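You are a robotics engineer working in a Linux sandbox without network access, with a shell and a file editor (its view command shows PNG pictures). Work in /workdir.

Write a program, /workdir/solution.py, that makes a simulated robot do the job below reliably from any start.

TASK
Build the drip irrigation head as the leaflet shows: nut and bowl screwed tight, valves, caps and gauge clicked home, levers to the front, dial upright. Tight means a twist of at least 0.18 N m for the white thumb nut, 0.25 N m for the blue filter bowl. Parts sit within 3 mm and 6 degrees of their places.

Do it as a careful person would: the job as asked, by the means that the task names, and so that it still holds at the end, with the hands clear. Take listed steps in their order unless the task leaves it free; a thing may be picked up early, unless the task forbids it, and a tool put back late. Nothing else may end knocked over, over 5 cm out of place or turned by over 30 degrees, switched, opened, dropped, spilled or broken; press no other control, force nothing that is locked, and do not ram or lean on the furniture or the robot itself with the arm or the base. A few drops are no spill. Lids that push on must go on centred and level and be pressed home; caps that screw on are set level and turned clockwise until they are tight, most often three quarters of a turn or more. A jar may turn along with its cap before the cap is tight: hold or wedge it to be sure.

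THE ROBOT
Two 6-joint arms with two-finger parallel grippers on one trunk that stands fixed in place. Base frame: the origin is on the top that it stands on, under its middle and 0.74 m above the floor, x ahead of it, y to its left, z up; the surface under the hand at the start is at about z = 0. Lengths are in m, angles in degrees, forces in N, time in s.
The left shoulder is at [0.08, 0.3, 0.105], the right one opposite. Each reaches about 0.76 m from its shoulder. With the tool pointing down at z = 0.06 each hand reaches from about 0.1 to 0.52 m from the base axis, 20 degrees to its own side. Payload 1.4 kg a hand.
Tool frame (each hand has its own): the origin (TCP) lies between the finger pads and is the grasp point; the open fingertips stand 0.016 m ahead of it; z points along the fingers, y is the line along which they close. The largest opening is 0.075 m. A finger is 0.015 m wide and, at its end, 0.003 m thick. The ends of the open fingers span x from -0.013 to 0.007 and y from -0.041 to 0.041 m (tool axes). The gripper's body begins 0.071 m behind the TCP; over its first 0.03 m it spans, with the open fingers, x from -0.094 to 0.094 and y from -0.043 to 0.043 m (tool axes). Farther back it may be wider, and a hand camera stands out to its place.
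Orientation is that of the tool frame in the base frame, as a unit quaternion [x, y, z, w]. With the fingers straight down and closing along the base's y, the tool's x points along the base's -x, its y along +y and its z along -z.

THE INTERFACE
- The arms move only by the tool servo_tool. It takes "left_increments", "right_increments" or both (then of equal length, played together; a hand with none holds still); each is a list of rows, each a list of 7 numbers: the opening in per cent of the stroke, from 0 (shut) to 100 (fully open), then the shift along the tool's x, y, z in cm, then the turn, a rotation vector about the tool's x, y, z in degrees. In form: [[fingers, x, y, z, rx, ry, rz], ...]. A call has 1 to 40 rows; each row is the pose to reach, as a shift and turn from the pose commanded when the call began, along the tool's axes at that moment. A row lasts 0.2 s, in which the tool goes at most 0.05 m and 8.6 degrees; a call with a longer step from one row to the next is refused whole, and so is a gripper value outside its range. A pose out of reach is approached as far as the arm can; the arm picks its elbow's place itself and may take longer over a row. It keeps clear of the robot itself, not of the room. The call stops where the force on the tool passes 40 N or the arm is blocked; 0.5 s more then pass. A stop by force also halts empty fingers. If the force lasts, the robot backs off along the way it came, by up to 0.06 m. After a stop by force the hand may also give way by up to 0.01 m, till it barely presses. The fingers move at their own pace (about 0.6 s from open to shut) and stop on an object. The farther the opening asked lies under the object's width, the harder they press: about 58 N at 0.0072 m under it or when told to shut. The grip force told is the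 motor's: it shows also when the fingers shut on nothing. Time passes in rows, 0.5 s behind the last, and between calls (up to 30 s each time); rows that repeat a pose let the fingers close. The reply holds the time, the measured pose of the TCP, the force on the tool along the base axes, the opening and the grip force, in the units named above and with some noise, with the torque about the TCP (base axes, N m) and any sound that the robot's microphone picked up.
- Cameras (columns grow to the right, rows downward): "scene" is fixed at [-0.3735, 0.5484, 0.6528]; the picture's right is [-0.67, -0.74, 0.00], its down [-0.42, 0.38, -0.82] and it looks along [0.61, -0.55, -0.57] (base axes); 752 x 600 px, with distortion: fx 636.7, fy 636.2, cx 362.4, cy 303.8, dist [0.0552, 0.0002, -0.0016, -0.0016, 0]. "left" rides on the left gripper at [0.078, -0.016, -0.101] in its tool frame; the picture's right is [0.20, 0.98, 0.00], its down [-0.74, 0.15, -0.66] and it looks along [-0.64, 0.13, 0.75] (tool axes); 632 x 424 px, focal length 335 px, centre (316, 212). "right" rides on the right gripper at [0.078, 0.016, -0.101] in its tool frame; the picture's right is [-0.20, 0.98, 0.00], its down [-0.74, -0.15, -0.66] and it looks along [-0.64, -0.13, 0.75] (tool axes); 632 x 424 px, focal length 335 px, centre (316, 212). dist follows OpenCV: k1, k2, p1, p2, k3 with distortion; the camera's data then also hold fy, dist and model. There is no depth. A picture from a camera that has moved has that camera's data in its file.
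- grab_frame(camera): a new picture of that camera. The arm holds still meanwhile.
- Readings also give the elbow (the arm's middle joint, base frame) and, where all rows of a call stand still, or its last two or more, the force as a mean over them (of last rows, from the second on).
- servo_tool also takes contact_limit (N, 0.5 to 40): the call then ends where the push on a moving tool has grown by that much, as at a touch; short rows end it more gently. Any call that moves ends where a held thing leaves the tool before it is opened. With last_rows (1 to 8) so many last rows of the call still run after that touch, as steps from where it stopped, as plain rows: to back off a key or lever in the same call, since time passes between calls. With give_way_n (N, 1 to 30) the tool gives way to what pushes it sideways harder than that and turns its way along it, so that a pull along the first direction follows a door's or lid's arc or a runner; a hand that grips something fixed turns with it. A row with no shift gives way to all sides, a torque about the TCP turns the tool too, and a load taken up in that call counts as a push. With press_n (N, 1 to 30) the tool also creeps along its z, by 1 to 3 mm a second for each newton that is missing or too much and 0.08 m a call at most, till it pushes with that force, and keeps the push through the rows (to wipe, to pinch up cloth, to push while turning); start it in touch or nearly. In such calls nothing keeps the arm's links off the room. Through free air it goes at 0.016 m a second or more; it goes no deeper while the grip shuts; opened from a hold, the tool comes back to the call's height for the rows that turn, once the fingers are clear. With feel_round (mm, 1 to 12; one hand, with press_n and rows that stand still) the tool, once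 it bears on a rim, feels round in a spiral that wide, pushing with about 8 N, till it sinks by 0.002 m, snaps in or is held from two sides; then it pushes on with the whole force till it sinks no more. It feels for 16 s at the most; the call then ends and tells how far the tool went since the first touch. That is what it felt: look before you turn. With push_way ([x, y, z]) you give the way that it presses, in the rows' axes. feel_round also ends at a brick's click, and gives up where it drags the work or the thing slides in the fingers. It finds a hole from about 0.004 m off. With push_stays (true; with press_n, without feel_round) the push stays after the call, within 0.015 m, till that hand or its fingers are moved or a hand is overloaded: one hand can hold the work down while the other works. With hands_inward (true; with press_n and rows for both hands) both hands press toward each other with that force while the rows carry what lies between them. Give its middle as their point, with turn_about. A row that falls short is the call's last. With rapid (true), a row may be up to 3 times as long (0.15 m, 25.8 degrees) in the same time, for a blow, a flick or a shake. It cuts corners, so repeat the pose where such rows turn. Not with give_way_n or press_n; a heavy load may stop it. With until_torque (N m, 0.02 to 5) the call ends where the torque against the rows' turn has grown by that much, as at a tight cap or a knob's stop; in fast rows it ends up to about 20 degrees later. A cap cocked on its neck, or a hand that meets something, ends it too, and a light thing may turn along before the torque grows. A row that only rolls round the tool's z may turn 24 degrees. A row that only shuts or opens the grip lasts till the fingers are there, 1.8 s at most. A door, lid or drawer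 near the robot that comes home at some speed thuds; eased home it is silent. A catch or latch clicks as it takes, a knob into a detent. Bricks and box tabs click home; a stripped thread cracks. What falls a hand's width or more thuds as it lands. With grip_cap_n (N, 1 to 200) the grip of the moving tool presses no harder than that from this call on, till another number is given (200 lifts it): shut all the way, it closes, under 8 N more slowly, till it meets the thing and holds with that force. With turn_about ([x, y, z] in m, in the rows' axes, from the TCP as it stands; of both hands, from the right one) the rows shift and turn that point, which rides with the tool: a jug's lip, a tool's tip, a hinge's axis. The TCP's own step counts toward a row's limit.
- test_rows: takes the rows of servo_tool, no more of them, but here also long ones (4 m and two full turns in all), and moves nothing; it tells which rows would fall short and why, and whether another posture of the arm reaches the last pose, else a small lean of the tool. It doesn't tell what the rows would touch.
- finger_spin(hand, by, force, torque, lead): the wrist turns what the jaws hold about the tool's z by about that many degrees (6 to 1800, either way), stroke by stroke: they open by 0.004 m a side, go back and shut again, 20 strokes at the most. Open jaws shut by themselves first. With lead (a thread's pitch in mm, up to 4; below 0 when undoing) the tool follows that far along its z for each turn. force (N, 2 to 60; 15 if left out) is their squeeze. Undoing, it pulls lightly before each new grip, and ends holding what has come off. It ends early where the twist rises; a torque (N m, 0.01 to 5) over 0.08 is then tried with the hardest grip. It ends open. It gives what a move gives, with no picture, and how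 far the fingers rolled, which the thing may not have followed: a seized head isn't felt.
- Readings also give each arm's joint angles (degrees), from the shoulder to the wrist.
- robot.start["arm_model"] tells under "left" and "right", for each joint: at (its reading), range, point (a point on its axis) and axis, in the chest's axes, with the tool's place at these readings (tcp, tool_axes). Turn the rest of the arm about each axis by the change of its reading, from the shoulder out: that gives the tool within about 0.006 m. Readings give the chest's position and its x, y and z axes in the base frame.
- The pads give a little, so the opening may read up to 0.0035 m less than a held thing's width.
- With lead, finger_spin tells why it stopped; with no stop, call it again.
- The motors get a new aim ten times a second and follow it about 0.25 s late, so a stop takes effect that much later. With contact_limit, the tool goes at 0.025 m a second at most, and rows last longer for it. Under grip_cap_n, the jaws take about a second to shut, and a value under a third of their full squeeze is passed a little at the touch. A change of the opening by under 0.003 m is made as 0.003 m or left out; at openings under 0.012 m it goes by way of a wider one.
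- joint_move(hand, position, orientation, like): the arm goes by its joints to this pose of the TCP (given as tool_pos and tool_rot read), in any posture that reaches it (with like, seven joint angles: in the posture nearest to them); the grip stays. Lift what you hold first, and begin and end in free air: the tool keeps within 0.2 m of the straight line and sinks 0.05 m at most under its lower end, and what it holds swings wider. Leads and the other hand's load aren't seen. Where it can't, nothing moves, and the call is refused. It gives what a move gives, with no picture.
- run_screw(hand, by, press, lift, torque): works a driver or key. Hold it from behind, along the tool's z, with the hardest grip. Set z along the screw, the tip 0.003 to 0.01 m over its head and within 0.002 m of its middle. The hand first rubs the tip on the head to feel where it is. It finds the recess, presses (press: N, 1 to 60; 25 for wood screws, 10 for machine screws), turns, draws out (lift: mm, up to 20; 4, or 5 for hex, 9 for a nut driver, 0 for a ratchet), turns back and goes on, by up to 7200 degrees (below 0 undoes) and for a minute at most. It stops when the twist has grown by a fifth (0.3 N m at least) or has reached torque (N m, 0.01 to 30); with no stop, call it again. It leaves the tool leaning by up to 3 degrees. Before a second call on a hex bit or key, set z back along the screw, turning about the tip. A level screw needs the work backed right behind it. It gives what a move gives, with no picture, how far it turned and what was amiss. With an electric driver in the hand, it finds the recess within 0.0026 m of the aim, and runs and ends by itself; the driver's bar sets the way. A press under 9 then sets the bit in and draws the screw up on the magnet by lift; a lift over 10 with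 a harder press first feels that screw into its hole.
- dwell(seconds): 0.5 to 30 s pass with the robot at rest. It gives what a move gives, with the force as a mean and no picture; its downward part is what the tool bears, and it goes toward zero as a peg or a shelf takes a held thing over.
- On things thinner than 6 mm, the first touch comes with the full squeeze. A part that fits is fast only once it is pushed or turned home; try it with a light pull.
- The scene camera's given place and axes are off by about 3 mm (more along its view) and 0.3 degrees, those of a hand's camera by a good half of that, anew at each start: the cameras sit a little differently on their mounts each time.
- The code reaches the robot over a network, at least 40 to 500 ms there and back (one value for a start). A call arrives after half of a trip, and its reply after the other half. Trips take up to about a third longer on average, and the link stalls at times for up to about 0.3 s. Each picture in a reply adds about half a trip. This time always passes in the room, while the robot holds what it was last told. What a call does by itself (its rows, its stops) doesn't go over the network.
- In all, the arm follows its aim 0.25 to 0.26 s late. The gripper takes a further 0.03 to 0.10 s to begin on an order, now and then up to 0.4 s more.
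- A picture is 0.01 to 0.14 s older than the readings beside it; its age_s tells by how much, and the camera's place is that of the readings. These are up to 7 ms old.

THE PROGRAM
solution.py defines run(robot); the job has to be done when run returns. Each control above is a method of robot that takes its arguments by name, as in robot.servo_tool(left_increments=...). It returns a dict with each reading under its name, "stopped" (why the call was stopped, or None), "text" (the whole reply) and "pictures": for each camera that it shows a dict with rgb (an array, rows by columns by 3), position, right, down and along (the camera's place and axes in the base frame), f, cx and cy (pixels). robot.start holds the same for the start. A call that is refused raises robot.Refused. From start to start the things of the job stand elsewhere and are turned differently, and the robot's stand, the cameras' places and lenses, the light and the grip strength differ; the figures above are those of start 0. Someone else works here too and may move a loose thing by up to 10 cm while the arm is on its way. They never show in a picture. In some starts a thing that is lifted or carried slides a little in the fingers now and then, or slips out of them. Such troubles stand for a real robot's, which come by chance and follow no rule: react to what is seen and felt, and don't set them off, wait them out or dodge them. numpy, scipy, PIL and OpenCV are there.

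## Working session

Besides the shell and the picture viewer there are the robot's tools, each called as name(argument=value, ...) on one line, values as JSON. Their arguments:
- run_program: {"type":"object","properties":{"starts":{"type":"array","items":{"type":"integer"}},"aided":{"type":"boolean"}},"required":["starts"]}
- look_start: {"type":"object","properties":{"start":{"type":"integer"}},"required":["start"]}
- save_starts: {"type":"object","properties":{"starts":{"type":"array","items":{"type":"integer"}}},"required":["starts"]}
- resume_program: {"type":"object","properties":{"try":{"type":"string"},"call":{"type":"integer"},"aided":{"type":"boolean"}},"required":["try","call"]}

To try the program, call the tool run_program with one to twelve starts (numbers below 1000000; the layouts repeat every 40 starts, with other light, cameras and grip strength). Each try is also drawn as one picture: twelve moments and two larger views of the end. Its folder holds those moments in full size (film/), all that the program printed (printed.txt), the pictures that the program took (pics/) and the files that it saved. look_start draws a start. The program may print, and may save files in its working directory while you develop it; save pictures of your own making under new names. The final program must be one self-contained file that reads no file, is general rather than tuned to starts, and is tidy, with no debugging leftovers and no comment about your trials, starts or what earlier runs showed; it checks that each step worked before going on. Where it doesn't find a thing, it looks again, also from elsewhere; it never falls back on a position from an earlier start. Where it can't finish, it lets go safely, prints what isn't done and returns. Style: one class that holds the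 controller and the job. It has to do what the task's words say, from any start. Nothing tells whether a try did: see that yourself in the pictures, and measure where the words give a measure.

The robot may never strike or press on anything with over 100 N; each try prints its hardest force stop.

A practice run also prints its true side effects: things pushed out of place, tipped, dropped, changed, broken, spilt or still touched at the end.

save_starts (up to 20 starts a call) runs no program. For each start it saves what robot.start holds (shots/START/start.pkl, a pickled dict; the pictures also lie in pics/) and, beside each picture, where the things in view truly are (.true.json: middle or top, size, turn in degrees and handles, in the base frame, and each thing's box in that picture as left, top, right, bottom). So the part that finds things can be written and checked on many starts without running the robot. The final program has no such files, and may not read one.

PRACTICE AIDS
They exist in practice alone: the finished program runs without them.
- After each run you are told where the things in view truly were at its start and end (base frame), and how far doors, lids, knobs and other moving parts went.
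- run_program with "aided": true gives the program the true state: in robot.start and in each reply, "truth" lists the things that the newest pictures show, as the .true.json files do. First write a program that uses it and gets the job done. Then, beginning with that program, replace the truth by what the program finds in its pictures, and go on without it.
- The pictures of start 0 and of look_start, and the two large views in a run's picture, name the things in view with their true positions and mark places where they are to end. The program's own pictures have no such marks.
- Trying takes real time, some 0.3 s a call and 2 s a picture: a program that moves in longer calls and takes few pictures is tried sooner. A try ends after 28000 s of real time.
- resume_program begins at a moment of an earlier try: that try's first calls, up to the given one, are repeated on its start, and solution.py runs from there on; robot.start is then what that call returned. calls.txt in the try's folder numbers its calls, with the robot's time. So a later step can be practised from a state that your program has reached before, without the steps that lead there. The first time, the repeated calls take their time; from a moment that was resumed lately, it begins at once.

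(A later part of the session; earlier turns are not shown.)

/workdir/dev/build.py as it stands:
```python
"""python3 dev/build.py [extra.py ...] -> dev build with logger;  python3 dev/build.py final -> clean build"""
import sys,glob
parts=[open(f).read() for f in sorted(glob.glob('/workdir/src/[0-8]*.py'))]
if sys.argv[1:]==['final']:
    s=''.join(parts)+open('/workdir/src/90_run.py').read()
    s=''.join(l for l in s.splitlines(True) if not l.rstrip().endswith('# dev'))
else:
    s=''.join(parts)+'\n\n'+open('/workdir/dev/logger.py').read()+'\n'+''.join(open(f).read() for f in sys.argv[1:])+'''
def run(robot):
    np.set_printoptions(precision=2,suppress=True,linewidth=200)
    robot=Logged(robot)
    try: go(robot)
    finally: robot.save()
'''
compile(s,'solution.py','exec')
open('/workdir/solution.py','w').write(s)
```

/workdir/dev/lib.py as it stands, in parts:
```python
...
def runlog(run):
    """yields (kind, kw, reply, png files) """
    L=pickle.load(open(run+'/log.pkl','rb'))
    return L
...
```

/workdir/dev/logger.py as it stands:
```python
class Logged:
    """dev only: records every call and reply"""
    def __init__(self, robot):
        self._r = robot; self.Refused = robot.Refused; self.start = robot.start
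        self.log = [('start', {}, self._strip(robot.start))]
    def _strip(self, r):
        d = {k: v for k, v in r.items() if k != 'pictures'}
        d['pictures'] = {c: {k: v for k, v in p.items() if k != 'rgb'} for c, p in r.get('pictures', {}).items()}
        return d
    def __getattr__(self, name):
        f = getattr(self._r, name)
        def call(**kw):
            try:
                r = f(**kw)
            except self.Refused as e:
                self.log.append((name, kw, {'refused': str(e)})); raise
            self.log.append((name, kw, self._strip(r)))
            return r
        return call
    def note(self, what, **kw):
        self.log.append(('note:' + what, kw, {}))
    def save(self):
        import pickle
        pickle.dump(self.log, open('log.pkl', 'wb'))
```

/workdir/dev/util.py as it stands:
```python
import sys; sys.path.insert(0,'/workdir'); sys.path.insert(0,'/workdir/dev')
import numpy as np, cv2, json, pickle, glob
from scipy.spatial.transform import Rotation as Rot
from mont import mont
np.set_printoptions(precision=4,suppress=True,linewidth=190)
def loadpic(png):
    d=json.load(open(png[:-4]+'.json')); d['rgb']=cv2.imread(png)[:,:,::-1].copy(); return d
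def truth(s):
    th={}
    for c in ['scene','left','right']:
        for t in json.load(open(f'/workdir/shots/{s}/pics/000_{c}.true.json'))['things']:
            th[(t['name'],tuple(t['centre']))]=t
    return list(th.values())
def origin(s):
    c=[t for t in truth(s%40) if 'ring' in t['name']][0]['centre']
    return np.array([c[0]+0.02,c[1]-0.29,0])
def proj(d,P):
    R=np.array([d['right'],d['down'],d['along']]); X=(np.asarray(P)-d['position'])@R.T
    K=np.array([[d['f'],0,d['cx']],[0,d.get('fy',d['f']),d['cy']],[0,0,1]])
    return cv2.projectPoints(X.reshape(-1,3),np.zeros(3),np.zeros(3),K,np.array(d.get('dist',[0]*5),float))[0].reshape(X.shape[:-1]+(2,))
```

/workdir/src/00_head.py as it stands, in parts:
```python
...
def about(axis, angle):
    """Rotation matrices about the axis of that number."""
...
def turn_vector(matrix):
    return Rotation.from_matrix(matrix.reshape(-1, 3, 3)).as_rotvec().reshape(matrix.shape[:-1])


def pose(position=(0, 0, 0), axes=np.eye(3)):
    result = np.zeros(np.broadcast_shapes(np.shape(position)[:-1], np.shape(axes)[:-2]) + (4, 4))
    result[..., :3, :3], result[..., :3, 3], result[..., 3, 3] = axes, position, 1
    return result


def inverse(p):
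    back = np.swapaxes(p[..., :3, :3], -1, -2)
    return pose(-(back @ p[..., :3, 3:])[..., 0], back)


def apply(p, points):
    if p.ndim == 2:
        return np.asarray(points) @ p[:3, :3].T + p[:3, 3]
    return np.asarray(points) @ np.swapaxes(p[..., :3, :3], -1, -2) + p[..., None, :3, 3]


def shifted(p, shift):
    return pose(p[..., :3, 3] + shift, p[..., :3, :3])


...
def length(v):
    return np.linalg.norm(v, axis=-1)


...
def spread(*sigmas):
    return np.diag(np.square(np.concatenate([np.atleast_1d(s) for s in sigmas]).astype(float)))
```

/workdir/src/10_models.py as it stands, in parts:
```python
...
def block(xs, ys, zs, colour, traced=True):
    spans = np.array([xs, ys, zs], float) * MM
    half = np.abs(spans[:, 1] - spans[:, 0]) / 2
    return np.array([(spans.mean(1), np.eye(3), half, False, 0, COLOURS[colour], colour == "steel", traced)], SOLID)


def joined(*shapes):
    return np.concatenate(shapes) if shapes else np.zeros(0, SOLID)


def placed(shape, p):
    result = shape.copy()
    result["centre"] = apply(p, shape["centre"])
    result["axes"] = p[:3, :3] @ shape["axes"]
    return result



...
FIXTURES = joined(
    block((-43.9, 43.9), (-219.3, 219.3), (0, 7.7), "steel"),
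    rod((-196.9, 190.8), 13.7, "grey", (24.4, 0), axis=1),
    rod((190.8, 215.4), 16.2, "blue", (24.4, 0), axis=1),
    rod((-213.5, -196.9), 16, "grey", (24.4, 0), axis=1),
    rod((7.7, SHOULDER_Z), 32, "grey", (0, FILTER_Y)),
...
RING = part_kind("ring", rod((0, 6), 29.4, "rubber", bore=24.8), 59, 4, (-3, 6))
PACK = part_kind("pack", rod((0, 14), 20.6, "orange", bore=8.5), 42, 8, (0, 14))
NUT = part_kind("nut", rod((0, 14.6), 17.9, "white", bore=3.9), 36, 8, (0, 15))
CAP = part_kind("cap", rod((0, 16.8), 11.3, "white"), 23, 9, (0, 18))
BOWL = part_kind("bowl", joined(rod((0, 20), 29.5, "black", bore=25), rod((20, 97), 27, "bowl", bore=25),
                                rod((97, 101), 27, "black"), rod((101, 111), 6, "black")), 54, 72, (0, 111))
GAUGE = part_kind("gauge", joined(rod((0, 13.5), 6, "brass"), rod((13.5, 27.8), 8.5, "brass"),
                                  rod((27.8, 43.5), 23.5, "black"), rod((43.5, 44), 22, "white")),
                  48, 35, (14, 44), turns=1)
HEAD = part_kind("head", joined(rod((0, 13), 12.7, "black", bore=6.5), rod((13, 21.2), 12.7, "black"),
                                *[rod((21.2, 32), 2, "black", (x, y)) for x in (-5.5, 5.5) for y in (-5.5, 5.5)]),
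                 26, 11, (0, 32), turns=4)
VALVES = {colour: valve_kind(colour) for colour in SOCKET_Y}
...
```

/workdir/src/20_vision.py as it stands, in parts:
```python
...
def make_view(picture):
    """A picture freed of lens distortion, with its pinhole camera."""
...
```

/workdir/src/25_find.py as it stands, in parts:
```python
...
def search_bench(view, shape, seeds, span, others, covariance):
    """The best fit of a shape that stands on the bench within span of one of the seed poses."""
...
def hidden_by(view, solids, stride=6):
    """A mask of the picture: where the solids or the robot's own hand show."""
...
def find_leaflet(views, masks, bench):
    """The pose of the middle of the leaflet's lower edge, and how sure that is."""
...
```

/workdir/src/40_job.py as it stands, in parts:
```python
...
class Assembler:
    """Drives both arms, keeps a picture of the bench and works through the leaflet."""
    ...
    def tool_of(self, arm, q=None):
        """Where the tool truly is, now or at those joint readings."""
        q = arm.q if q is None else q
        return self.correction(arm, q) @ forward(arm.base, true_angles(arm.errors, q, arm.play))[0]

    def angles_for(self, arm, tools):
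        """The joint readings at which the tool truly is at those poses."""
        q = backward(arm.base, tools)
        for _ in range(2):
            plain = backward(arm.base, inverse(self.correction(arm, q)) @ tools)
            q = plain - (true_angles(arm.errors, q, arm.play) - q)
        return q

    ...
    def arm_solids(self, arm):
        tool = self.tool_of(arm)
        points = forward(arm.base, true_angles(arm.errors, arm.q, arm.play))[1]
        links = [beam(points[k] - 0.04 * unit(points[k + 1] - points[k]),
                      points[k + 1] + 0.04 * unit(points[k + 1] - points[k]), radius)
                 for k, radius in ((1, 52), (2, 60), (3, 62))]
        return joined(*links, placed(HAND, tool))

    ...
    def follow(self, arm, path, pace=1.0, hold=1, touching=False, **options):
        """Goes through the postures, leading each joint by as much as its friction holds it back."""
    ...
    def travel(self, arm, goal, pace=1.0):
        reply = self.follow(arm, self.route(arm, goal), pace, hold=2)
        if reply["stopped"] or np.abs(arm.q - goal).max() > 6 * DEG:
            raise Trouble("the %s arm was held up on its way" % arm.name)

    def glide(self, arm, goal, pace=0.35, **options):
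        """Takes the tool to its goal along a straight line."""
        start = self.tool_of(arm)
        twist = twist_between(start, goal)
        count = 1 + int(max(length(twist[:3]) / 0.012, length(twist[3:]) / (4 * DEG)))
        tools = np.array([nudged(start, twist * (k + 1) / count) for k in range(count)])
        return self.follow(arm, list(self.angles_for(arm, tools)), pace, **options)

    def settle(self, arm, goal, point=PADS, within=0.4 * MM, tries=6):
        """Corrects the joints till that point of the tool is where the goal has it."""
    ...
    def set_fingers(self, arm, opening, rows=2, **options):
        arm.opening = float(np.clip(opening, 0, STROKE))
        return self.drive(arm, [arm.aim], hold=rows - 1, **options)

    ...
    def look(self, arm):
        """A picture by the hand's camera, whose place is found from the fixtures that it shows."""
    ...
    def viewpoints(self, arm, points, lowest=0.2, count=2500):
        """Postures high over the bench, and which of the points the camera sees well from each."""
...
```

View /workdir/v/a.png

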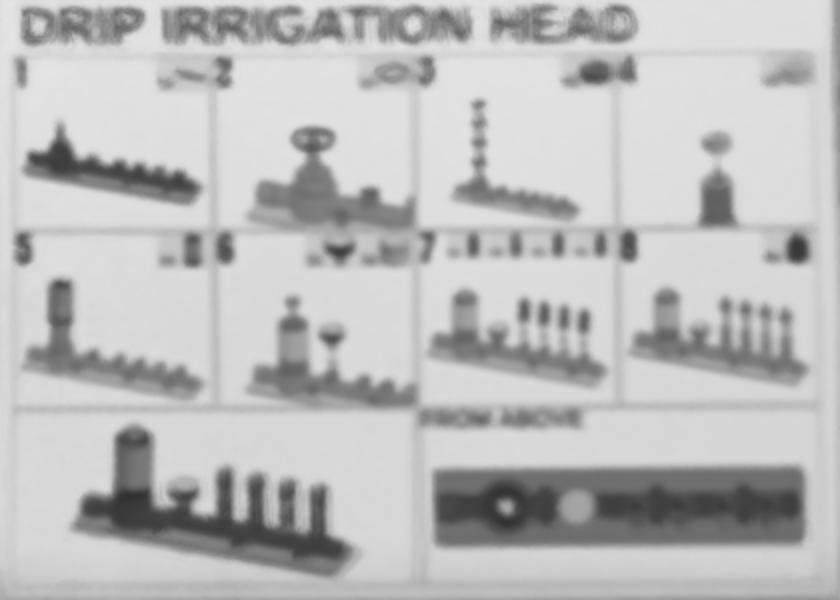

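```bash
cd /workdir && cat >> src/10_models.py <<'E'

LEAFLET_LEAN = pose(axes=about(1, 28 * DEG))
LEAFLET = joined(placed(block((-3, 12), (-213, 213), (0, 302), "white", False), LEAFLET_LEAN),
                 block((120, 195), (-213, 213), (0, 215), "white", False),
                 block((5, 195), (-213, 213), (0, 10), "white", False))
LEAFLET_PRINT = (" .+...++.........+...       ",
                 " ...  ...... ..  ....       ",
                 ".     ..    ...    ++     ..",
                 "                            ",
                 "          +                 ",
                 " ##++.    +                 ",
                 "   ..+. .+#..  .+..    +.   ",
                 "      ....++++   .. .  .. . ",
                 ".    .++  .+.... ....     # ",
                 " ..                         ",
                 " ..      .     + .+.  . ... ",
                 " +.      ...  .#+... +#++.. ",
                 " ..+++. .#+..    ..+   ..+. ",
                 "     ..  ...+.......        ",
                 "    #         .. .          ",
                 "   .#  .      ............. ",
                 "   ##++++++   +####+####### ",
                 "  .########   +############ ",
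                 "     ..+###+  ............  ",
                 "... ........................")
E
cat >> src/40_job.py <<'E'

    def park(self, arm):
        self.travel(arm, np.array([55 * arm.side, -20, 100, 70, 0, 0]) * DEG)

    def scene_view(self):
        view = make_view(self.robot.grab_frame(camera="scene")["pictures"]["scene"])
        view.pose = self.scene_correction @ view.pose
        return view

    def robot_solids(self):
        return joined(self.frame, *[self.arm_solids(arm) for arm in self.arms])

    def find_bench(self):
        """Finds the manifold, with the rack and the ring's stand, in the scene camera's picture."""
        view = make_view(self.robot.start["pictures"]["scene"])
        seeds = [pose([0.26, y, 0]) for y in np.arange(-0.35, 0.36, 0.14)]
        doubt = spread([0.01, 0.01, 0.002], [0.3 * DEG, 0.3 * DEG, 2 * DEG])
        fit = search_bench(view, FIXTURES, seeds, (0.12, 0.08), self.robot_solids(), doubt)
        yaw = turn_vector(fit.pose[:3, :3])[2]
        self.bench = pose(fit.pose[:3, 3] * [1, 1, 0], about(2, yaw))
        self.scene_correction = self.bench @ inverse(fit.pose)
        view.pose = self.scene_correction @ view.pose
        place, sure = find_leaflet([view], [hidden_by(view, self.robot_solids())], self.bench)
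        self.leaflet = placed(LEAFLET, place)
E
cat > dev/x_common.py <<'E'
KIND_OF={'ring':RING,'pack':PACK,'nut':NUT,'cap':CAP,'bowl':BOWL,'gauge':GAUGE,'head':HEAD}
def truth_parts(A,truth):
    """dev: parts from the truth, in the program's world frame"""
    o=[t for t in truth if 'ring' in t['name']][0]['centre']
    M=A.bench@pose([-o[0]-0.02,-o[1]+0.29,0])
    for t in truth:
        w=t['name'].split(); k=VALVES[w[0]] if w[-1]=='valve' else KIND_OF.get(w[-1])
        if k is None: continue
        c=np.array(t['centre'],float)
        if t['tilt']==0:
            c[2]=t['foot_top_z'][0]
            if w[-1]=='valve': c[0]+=0.008
            p=pose(c,about(2,(t['yaw']+90)*DEG))
        else:
            p=pose(c,about(2,t['yaw']*DEG)@about(1,t['tilt']*DEG))@pose([0,0,-k.height/2])
        A.parts.append(SimpleNamespace(kind=k,pose=M@p,fitted=False))
def calibrate_arms(A,n=4,arms=None):
    pts=apply(A.bench,np.array([[x,y,0.02] for x in (0,0.13) for y in np.arange(-0.3,0.25,0.05)]))
    for arm in A.arms: A.park(arm)
    for arm in arms or A.arms:
        q,seen=A.viewpoints(arm,pts); used=[]
        for k in range(n):
            far=np.min([length(q-u) for u in used],0) if used else 0
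            i=np.argmax(np.minimum(seen.sum(1),12)/12+0.5*np.minimum(far,1.3)-0.1*length(q-arm.q))
            used.append(q[i]); A.travel(arm,q[i]); A.look(arm)
        print(arm.name,'errors',arm.errors[:6]/DEG,arm.errors[24:27]/MM,arm.errors[27:30]/DEG,arm.errors[30:33]/MM)
        A.park(arm)
def down(p,yaw,tilt=0): return pose(p,about(2,yaw*DEG)@about(1,(180-tilt)*DEG))
def radial(arm,p): return np.arctan2(p[1]-arm.base[1],p[0]-arm.base[0])/DEG
E
cat > dev/e5.py <<'E'
def go(robot):
    A=Assembler(robot); A.find_bench(); truth_parts(A,robot.start['truth'])
    calibrate_arms(A)
    for arm,ys in ((A.arms[0],(50,-20)),(A.arms[1],(-72,-176))):
        for y in ys:
            p=apply(A.bench,[0,y*MM,0.14]); T=down(p,radial(arm,p)*0.5,10)
            A.travel(arm,A.angles_for(arm,T)); A.look(arm)
            for dz in (-0.025,-0.045):
                G=shifted(T,[0,0,dz]); n=len(robot.log); A.glide(arm,G,hold=2); ok=A.settle(arm,G,within=0.3*MM)
                print('settle',ok,[ '%.1f/%.1f'%(length(x[1]['miss'][:3])/MM,length(x[1]['miss'][3:])/DEG) for x in robot.log[n:] if x[0]=='note:miss'])
                A.look(arm)
            A.glide(arm,T)
        # touch the plate
        p=apply(A.bench,[0.07,ys[1]*MM,0.08]); T=down(p,-60*arm.side,0)
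        A.set_fingers(arm,0.02)
        A.travel(arm,A.angles_for(arm,T)); A.look(arm); A.glide(arm,shifted(T,[0,0,-0.055])); A.settle(arm,shifted(T,[0,0,-0.055])); A.look(arm)
        for z in (0.020,0.017,0.014,0.010,0.005):
            q=A.angles_for(arm,shifted(T,[0,0,z-0.08])); A.follow(arm,[q],hold=2,touching=True)
            print('touch',z,(A.tool_of(arm)[:3,3]-p*[1,1,0])/MM,arm.force)
        A.look(arm); print('touch',(A.tool_of(arm)[:3,3]-p*[1,1,0])/MM)
        A.glide(arm,T); A.park(arm)
E
python3 dev/build.py dev/x_common.py dev/e5.py
```

```text
(no output)
```

run_program(starts=[0,1], aided=true)

```text
start 0: the program ran to its end; ended at 204 s after 129 calls; force stops 0; side effects: none; picture: runs/009_start0/film.png
truly, at the start (base frame, m): red sealing ring middle [0.25, 0.32, 0.015], turned -90.0 degrees; orange filter pack middle [0.14, 0.098, 0.007], turned -112.0 degrees; orange filter pack middle [0.636, 0.175, 0.007], turned -106.0 degrees; orange filter pack middle [0.492, 0.23, 0.007], turned -60.0 degrees; white thumb nut middle [0.207, 0.432, 0.008], turned -69.0 degrees; blue filter bowl middle [0.459, 0.331, 0.029], turned -3.0 degrees; small white cap middle [0.422, 0.072, 0.009], turned 136.0 degrees; pressure gauge middle [0.4, -0.015, 0.03], turned -90.0 degrees; red valve middle [0.392, -0.225, 0.042], turned -90.0 degrees; black outlet head middle [0.16, -0.259, 0.016], turned -105.0 degrees; blue valve middle [0.392, -0.095, 0.042], turned -90.0 degrees; black outlet head middle [0.162, -0.18, 0.016], turned -120.0 degrees; yellow valve middle [0.392, -0.29, 0.042], turned -90.0 degrees; black outlet head middle [0.212, -0.243, 0.016], turned -97.0 degrees; green valve middle [0.392, -0.16, 0.042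], turned -90.0 degrees; black outlet head middle [0.272, -0.29, 0.016], turned -127.0 degrees
truly, at the end (base frame, m): red sealing ring middle [0.25, 0.32, 0.015], turned -90.0 degrees; orange filter pack middle [0.14, 0.098, 0.007], turned -112.0 degrees; orange filter pack middle [0.636, 0.175, 0.007], turned -106.0 degrees; orange filter pack middle [0.492, 0.23, 0.007], turned -60.0 degrees; orange filter pack middle [0.158, 0.229, 0.007], turned -103.0 degrees; white thumb nut middle [0.207, 0.432, 0.008], turned -69.0 degrees; blue filter bowl middle [0.459, 0.331, 0.029], turned -3.0 degrees; small white cap middle [0.422, 0.072, 0.009], turned 136.0 degrees; pressure gauge middle [0.401, -0.015, 0.03], turned -90.0 degrees; red valve middle [0.392, -0.225, 0.042], turned -90.0 degrees; black outlet head middle [0.16, -0.259, 0.016], turned -105.0 degrees; blue valve middle [0.393, -0.096, 0.042], turned -80.0 degrees; black outlet head middle [0.162, -0.18, 0.016], turned -120.0 degrees; yellow valve middle [0.392, -0.29, 0.042], turned -90.0 degrees; black outlet head middle [0.212, -0.243, 0.016], turned -97.0 degrees; green valve middle [0.392, -0.16, 0.042], turned -90.0 degrees
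ed [ 0.4  0.6  0.1 -0.  -0.   0.1]
settle False ['4.2/0.7', '1.5/0.7', '1.4/0.5', '1.4/0.6', '2.5/0.8', '2.1/0.7']
  look left score 0.62 n 734 reach 6 surprise 0.6 moved [-0.4 -0.4  0.1  0.  -0.  -0.1]
  look left score 0.73 n 629 reach 6 surprise 0.7 moved [ 0.1 -0.   0.  -0.   0.  -0.1]
settle False ['2.8/0.6', '1.4/0.3', '0.5/0.3', '0.6/0.3', '0.6/0.4', '0.5/0.3']
  look left score 0.70 n 682 reach 6 surprise 0.8 moved [ 0.4 -0.2  0.2  0.   0.   0.1]
settle False ['1.9/0.4', '1.5/0.4', '1.2/0.4', '1.2/0.4', '1.1/0.3', '0.8/0.4']
  look left score 0.67 n 675 reach 6 surprise 0.8 moved [-0.2 -0.2 -0.2  0.  -0.  -0.1]
  look left score 0.62 n 542 reach 6 surprise 1.7 moved [ 0.4 -1.4 -0.3 -0.2 -0.1  0. ]
  look left score 0.45 n 466 reach 6 surprise 2.3 moved [-0.8 -0.7  1.4  0.   0.1 -0.2]
touch 0.02 [-0.91 -1.24 27.09] [ 0.2 -4.  12. ]
touch 0.017 [-1.04 -1.19 26.69] [ 0.3 -3.6 14. ]
touch 0.014 [-1.18 -1.09 26.05] [-0.8 -3.3 14.1]
touch 0.01 [-1.29 -1.   25.68] [-0.4 -3.  15. ]
touch 0.005 [-1.38 -1.1  24.71] [-2.1 -2.4 16.6]
  look left score 0.44 n 470 reach 6 surprise 1.6 moved [ 0.3 -0.   1.5 -0.1 -0.  -0. ]
touch [-1.66 -0.98 25.95]
  look right score 0.75 n 719 reach 11 surprise 1.3 moved [ 0.9  1.5 -0.6 -0.1  0.2  0.2]
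settle False ['4.7/0.8', '1.8/0.4', '1.6/0.6', '1.9/0.5', '1.4/0.7', '1.6/0.5']
  look right score 0.71 n 730 reach 7 surprise 2.2 moved [ 1.7 -0.9  0.6  0.1 -0.1 -0.2]
settle False ['2.5/0.4', '2.6/0.5', '0.8/0.4', '0.8/0.5', '1.5/0.5', '1.8/0.6']
  look right score 0.67 n 735 reach 6 surprise 1.3 moved [-1.2  0.4 -0.6 -0.1  0.1  0.1]
  look right score 0.73 n 501 reach 6 surprise 0.9 moved [-0.2  0.6  0.2  0.  -0.  -0.1]
settle True ['1.1/0.2', '0.4/0.4']
  look right score 0.68 n 518 reach 6 surprise 0.7 moved [ 0.  -0.3  0.1  0.  -0.  -0.1]
settle False ['2.1/0.2', '0.7/0.2', '0.8/0.3', '0.5/0.3', '2.0/0.4', '1.3/0.3']
  look right score 0.65 n 529 reach 6 surprise 0.6 moved [ 0.1  0.3  0.  -0.  -0.  -0.1]
  look right score 0.57 n 527 reach 6 surprise 1.8 moved [ 0.5  1.1 -0.4  0.1  0.1  0.2]
  look right score 0.43 n 453 reach 6 surprise 2.8 moved [ 2.1  0.1  2.   0.  -0.4  0.1]
touch 0.02 [ 8.35  3.69 26.54] [-3.5 -2.1 16.9]
touch 0.017 [10.1   5.69 25.34] [-0.6 -1.4 18.5]
touch 0.014 [11.78  9.17 24.17] [-1.9 -1.1 17.6]
touch 0.01 [16.25 11.91 22.06] [-3.5 -0.1 19.3]
touch 0.005 [19.57 14.26 19.63] [-3.  -0.2 21.3]
  look right score 0.40 n 278 reach 6 surprise 4.1 moved [ 0.  0. -0.  0.  0.  0.]
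touch [19.82 14.3  19.81]

start 1: the program ran to its end; ended at 210 s after 125 calls; force stops 0; side effects: none; picture: runs/009_start1/film.png
truly, at the start (base frame, m): red sealing ring middle [0.25, 0.32, 0.015], turned -90.0 degrees; orange filter pack middle [0.385, 0.188, 0.007], turned -25.0 degrees; orange filter pack middle [0.502, 0.094, 0.007], turned -14.0 degrees; orange filter pack middle [0.095, 0.136, 0.007], turned -50.0 degrees; orange filter pack middle [0.366, 0.356, 0.007], turned 76.0 degrees; white thumb nut middle [0.253, 0.481, 0.008], turned 150.0 degrees; blue filter bowl middle [0.489, 0.284, 0.029], turned 168.0 degrees; small white cap middle [0.345, 0.03, 0.009], turned -98.0 degrees; pressure gauge middle [0.4, -0.015, 0.03], turned -90.0 degrees; red valve middle [0.392, -0.225, 0.042], turned -90.0 degrees; black outlet head middle [0.192, -0.127, 0.016], turned -78.0 degrees; blue valve middle [0.392, -0.095, 0.042], turned -90.0 degrees; black outlet head middle [0.265, -0.359, 0.013], turned -90.0 degrees; yellow valve middle [0.392, -0.29, 0.042], turned -90.0 degrees; black outlet head middle [0.241, -0.245, 0.016], turned -96.0 degrees; green valve middle [0.392, -0.16, 0.042], turned -90.0 degrees
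truly, at the end (base frame, m): red sealing ring middle [0.25, 0.32, 0.015], turned -90.0 degrees; orange filter pack middle [0.385, 0.188, 0.007], turned -25.0 degrees; orange filter pack middle [0.502, 0.094, 0.007], turned -14.0 degrees; white thumb nut middle [0.253, 0.481, 0.008], turned 150.0 degrees; blue filter bowl middle [0.489, 0.284, 0.029], turned 168.0 degrees; small white cap middle [0.351, 0.025, 0.009], turned -97.0 degrees; pressure gauge middle [0.4, -0.015, 0.03], turned -90.0 degrees; red valve middle [0.392, -0.225, 0.042], turned -90.0 degrees; black outlet head middle [0.192, -0.127, 0.016], turned -78.0 degrees; blue valve middle [0.393, -0.096, 0.042], turned -80.0 degrees; black outlet head middle [0.265, -0.359, 0.013], turned -90.0 degrees; yellow valve middle [0.392, -0.29, 0.042], turned -90.0 degrees; black outlet head middle [0.241, -0.245, 0.016], turned -96.0 degrees; green valve middle [0.392, -0.16, 0.042], turned -90.0 degrees; black outlet head middle [0.192, -0.267, 0.013], turned -178.0 degrees
 0.66 n 744 reach 8 surprise 1.0 moved [ 1.4 -0.1  0.5 -0.1 -0.1  0.1]
settle True ['2.2/0.2', '3.5/0.4', '0.3/0.5']
  look left score 0.60 n 765 reach 6 surprise 1.1 moved [ 0.3  0.4  0.9  0.  -0.1 -0.1]
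  look left score 0.74 n 648 reach 6 surprise 0.5 moved [ 0.2  0.3  0.1  0.   0.  -0. ]
settle False ['2.7/0.4', '2.3/0.6', '1.1/0.4', '1.1/0.4', '0.8/0.3', '0.9/0.3']
  look left score 0.70 n 687 reach 6 surprise 0.4 moved [-0.1  0.1 -0.3  0.1  0.1  0. ]
settle False ['3.1/0.5', '1.5/0.3', '2.8/0.2', '2.3/0.5', '1.6/0.3', '0.9/0.2']
  look left score 0.65 n 679 reach 6 surprise 1.3 moved [ 0.5  0.5 -0.4  0.1 -0.1  0.1]
  look left score 0.60 n 561 reach 6 surprise 1.4 moved [ 1.1 -0.2 -0.5 -0.1 -0.   0.1]
  look left score 0.45 n 464 reach 6 surprise 2.3 moved [-0.8  0.4  1.9  0.1  0.1 -0. ]
touch 0.02 [-1.22  1.45 28.23] [ 0.5 -2.5 16.6]
touch 0.017 [-1.66  0.95 28.18] [ 1.2 -1.6 16.5]
touch 0.014 [-1.49  1.27 27.9 ] [ 0.  -2.4 18. ]
touch 0.01 [-1.41  1.31 27.62] [-0.2 -2.7 18.2]
touch 0.005 [-1.45  1.34 27.21] [-0.1 -2.2 20.2]
  look left score 0.45 n 469 reach 6 surprise 2.0 moved [-0.2  0.2  1.7 -0.   0.   0. ]
touch [-1.83  1.33 28.74]
  look right score 0.73 n 732 reach 10 surprise 1.2 moved [ 0.5  1.6 -0.7  0.1  0.2  0.2]
settle False ['5.9/1.0', '2.0/0.5', '1.1/0.3', '0.9/0.2', '4.7/1.0', '3.3/0.3']
  look right score 0.69 n 714 reach 6 surprise 1.6 moved [ 0.9 -0.9  0.1 -0.  -0.  -0.1]
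settle True ['1.9/0.2', '3.3/0.1', '4.6/0.9', '1.2/0.1', '0.5/0.3']
  look right score 0.67 n 712 reach 7 surprise 1.2 moved [ 0.4  1.2  0.9  0.1 -0.2  0.2]
  look right score 0.72 n 491 reach 6 surprise 0.8 moved [-0.4 -0.1  0.1 -0.1  0.1 -0.1]
settle True ['0.8/0.2', '0.9/0.1', '0.7/0.3', '0.1/0.3']
  look right score 0.69 n 523 reach 6 surprise 0.7 moved [-0.3  0.3 -0.3 -0.   0.  -0. ]
settle False ['3.0/0.5', '0.6/0.2', '0.6/0.3', '0.7/0.2', '0.8/0.3', '0.8/0.2']
  look right score 0.65 n 538 reach 6 surprise 0.4 moved [ 0.2  0.1 -0.1 -0.   0.   0. ]
  look right score 0.57 n 533 reach 6 surprise 1.5 moved [ 0.4  1.  -0.7 -0.   0.   0.2]
  look right score 0.41 n 352 reach 6 surprise 3.4 moved [0. 0. 0. 0. 0. 0.]
touch 0.02 [ 8.22  7.03 24.34] [-0.7  0.1 16.2]
touch 0.017 [10.6   7.95 23.19] [-0.3 -0.6 16.4]
touch 0.014 [12.79  9.37 22.09] [-1.1  1.  17.9]
touch 0.01 [14.79 10.56 20.83] [-1.2  0.4 19.3]
touch 0.005 [16.68 11.79 19.22] [-2.3 -0.5 20.5]
  look right score 0.03 n 278 reach 6 surprise 0.7 moved [ 0.  0. -0.  0.  0.  0.]
touch [17.03 11.86 18.85]
```

```bash
cd /workdir && grep -v settle runs/009_start0/printed.txt | head -12; cat > dev/t.py <<'E'
from lib import *
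np.set_printoptions(precision=2,suppress=True,linewidth=190,floatmode='fixed',sign=' ')
L=runlog('runs/009_start0'); last=None;k=0
for n,kw,r in L:
    if n=='note:aim':
        if last is not None and last['arm']==kw['arm'] and 13<k<48:
            print('daim',(kw['aim']-last['aim'])/DEG,'dq',(kw['q']-last['q'])/DEG,'lag',(kw['aim']-kw['q'])/DEG)
        last=kw;k+=1
E
python3 dev/t.py
```

```text
  look left score 0.72 n 485 reach 66 surprise 1.6 moved [ 3.  10.5 -7.6  2.4 -0.4 -0.5]
  look left score 0.75 n 639 reach 22 surprise 1.3 moved [ 1.8 -3.4  1.3 -0.4  0.1 -0. ]
  look left score 0.69 n 495 reach 21 surprise 0.9 moved [-2.1 -2.1  0.6 -0.5  0.1  0. ]
  look left score 0.77 n 252 reach 12 surprise 1.3 moved [-0.4  1.  -1.8  0.  -0.1  0. ]
left errors [ 0.    0.27  0.43  1.12 -0.69  0.86] [ 4.25  3.41 -2.67] [ 0.17 -0.73  0.  ] [-1.72  0.13  0.39]
  look right score 0.80 n 529 reach 66 surprise 2.4 moved [ 0.8 -1.8 -3.6 -2.   0.7  3. ]
  look right score 0.82 n 464 reach 29 surprise 1.4 moved [ 0.9 -0.6 -6.4 -1.4  0.   0.4]
  look right score 0.77 n 448 reach 13 surprise 0.7 moved [-1.   0.4 -0.3  0.1 -0.   0.2]
  look right score 0.78 n 528 reach 18 surprise 1.4 moved [ 1.2 -0.3 -1.9  0.4  0.3  0.4]
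right errors [ 0.22  0.5   0.99  2.04 -0.39 -3.15] [12.81  2.2   1.62] [-0.2  -0.79  0.15] [ 0.63  0.44 -0.35]
  look left score 0.71 n 689 reach 7 surprise 0.9 moved [ 0.8 -0.6  0.4  0.   0.1 -0.1]
  look left score 0.66 n 744 reach 7 surprise 0.9 moved [ 0.4  0.6  0.1 -0.  -0.   0.1]
daim [ 0.93 -0.34 -1.62  0.00  0.00  0.00] dq [ 0.50 -0.36 -0.09 -0.12 -0.12  0.09] lag [ 0.55 -1.00 -0.90 -0.38 -0.51 -0.22]
daim [-1.19 -0.20  1.64  0.00  0.00  0.00] dq [-0.36 -0.04  0.06 -0.00 -0.11 -0.07] lag [-0.28 -1.15  0.68 -0.37 -0.40 -0.15]
daim [-0.32 -0.16  0.06  0.00  0.00  0.00] dq [-0.34 -0.00  0.02  0.02 -0.07 -0.00] lag [-0.26 -1.31  0.72 -0.39 -0.33 -0.15]
daim [-0.01 -0.14  0.01  0.00  0.00  0.00] dq [-0.06  0.00  0.00  0.01 -0.03 -0.01] lag [-0.21 -1.46  0.72 -0.41 -0.30 -0.14]
daim [ 0.03 -0.13 -0.01  0.00  0.00  0.00] dq [-0.01 -0.01 -0.00  0.01  0.00 -0.00] lag [-0.17 -1.57  0.71 -0.42 -0.30 -0.13]
daim [ 0.04 -0.10 -0.02  0.00  0.00  0.00] dq [ 0.08 -0.58  0.01 -0.02  0.11  0.03] lag [-0.21 -1.09  0.67 -0.40 -0.41 -0.16]
daim [ 0.86  2.25  4.04 -4.37  1.35  1.11] dq [ 0.25  0.15  4.05 -4.17  0.19  0.39] lag [ 0.40  1.00  0.66 -0.60  0.76  0.56]
daim [-1.00  1.03 -1.75  0.00  0.00  0.00] dq [-0.34  1.44 -0.28 -0.13  0.22  0.29] lag [-0.26  0.59 -0.80 -0.47  0.54  0.26]
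daim [ 0.93 -1.70  1.75  0.00  0.00 -1.53] dq [ 0.38 -0.09  0.02  0.02  0.29 -0.70] lag [ 0.29 -1.02  0.92 -0.48  0.25 -0.56]
daim [ 0.12 -0.38  0.20  0.00  0.00  0.00] dq [ 0.02 -0.05  0.09  0.01 -0.01 -0.10] lag [ 0.39 -1.35  1.03 -0.50  0.25 -0.47]
daim [ 0.11 -0.34  0.10  0.00  0.00  0.00] dq [ 0.19 -0.59  0.57 -0.03  0.01 -0.11] lag [ 0.30 -1.11  0.56 -0.47  0.25 -0.35]
daim [-0.88  1.42 -1.98  0.00  0.00  0.00] dq [-0.37  0.03 -0.03 -0.07 -0.02 -0.07] lag [-0.21  0.29 -1.39 -0.40  0.27 -0.28]
daim [ 0.85  0.09 -0.36  0.00  0.00  1.41] dq [ 0.30  0.08 -0.75 -0.02 -0.06  0.48] lag [ 0.34  0.31 -1.00 -0.37  0.34  0.64]
daim [-0.02 -0.01 -9.77 11.40 -1.31  0.08] dq [ 0.11  0.01 -9.31 10.02 -0.31  0.39] lag [ 0.21  0.29 -1.46  1.01 -0.67  0.33]
daim [ -8.76  12.35 -15.80   3.35  -0.61  -5.12] dq [ -8.63  11.61 -15.99   3.61  -0.60  -4.38] lag [ 0.09  1.03 -1.26  0.75 -0.68 -0.41]
daim [ 1.20  0.25  8.09 -7.27 -0.09  0.02] dq [ 0.88  0.01  6.47 -6.16 -0.32 -0.12] lag [ 0.41  1.27  0.36 -0.36 -0.45 -0.27]
daim [-1.18  0.15  0.15  0.00  0.00  0.00] dq [-0.38  0.31  0.06 -0.04  0.01  0.03] lag [-0.38  1.11  0.45 -0.32 -0.47 -0.29]
daim [-0.20 -1.43  0.13  0.00  0.00  0.00] dq [-0.25 -0.04 -0.05  0.08 -0.06 -0.14] lag [-0.34 -0.28  0.63 -0.40 -0.41 -0.15]
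daim [ 0.03 -0.08  0.11  0.00  0.00  0.00] dq [-0.03 -0.00  0.00  0.01 -0.02 -0.00] lag [-0.27 -0.36  0.73 -0.40 -0.39 -0.15]
daim [ 0.87 -0.08  0.10  0.00  0.00  0.00] dq [ 0.34 -0.06  0.13 -0.10  0.02  0.02] lag [ 0.25 -0.38  0.70 -0.31 -0.41 -0.17]
daim [-0.88 -0.11  0.07  0.00  0.00  0.00] dq [-0.34  0.01 -0.01  0.05 -0.05 -0.09] lag [-0.28 -0.50  0.78 -0.35 -0.36 -0.07]
daim [ 0.86 -0.09  0.04  0.00  0.00  0.00] dq [ 0.29 -0.00  0.01  0.02 -0.00  0.08] lag [ 0.30 -0.59  0.80 -0.37 -0.36 -0.16]
daim [ 0.04 -0.08  4.60 -4.58  1.43  1.33] dq [ 0.03 -0.04  4.80 -4.46  0.41  0.52] lag [ 0.31 -0.63  0.60 -0.49  0.66  0.65]
daim [-0.86  1.31 -1.85  0.00  0.00  0.00] dq [-0.32  0.03 -0.03 -0.36  0.22  0.08] lag [-0.24  0.65 -1.22 -0.13  0.44  0.57]
daim [ 0.98 -1.49  1.59  0.00  0.00  0.00] dq [ 0.32 -0.03  0.04  0.03 -0.02  0.10] lag [ 0.42 -0.81  0.33 -0.16  0.45  0.47]
daim [ 0.03 -0.18 -0.02  0.00  0.00  0.00] dq [ 0.03 -0.00  0.01  0.01  0.02  0.00] lag [ 0.42 -0.98  0.30 -0.16  0.43  0.46]
daim [ 0.00 -0.17 -0.03  0.00  0.00  0.00] dq [ 0.01 -0.04  0.02 -0.01 -0.01  0.00] lag [ 0.40 -1.11  0.25 -0.15  0.44  0.46]
daim [-0.01 -0.15 -1.57  0.00  0.00  0.00] dq [ 0.02 -0.01 -0.23  0.01  0.02  0.00] lag [ 0.37 -1.25 -1.09 -0.17  0.42  0.46]
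daim [ 0.03 -0.14  1.73  0.00  0.00 -1.34] dq [ 0.01 -0.10  0.19 -0.01  0.09 -0.31] lag [ 0.38 -1.28  0.45 -0.16  0.34 -0.57]
daim [  0.10   1.79 -12.62  11.83  -0.17  -0.04] dq [  0.11   0.09 -10.16  10.33  -0.02  -0.39] lag [ 0.37  0.42 -2.01  1.34  0.18 -0.23]
daim [ 0.00  0.00  0.00  0.00  0.00  0.00] dq [ 0.01 -0.02 -0.01  0.11  0.01  0.00] lag [ 0.36  0.44 -1.99  1.24  0.17 -0.23]
daim [  5.63  21.60 -18.27   5.49   4.21  40.04] dq [  5.60  20.94 -18.87   5.90   3.68  38.99] lag [ 0.39  1.10 -1.40  0.82  0.69  0.82]
daim [  0.03   1.31  13.75 -13.57   0.45   0.17] dq [ -0.06   1.21  11.89 -12.12   0.74   0.29] lag [ 0.48  1.20  0.46 -0.62  0.39  0.69]
daim [ 0.12  0.10  0.31 -0.37  0.00  0.00] dq [ 0.01  0.05 -0.02  0.01  0.07  0.00] lag [ 0.59  1.25  0.78 -1.00  0.32  0.68]
```

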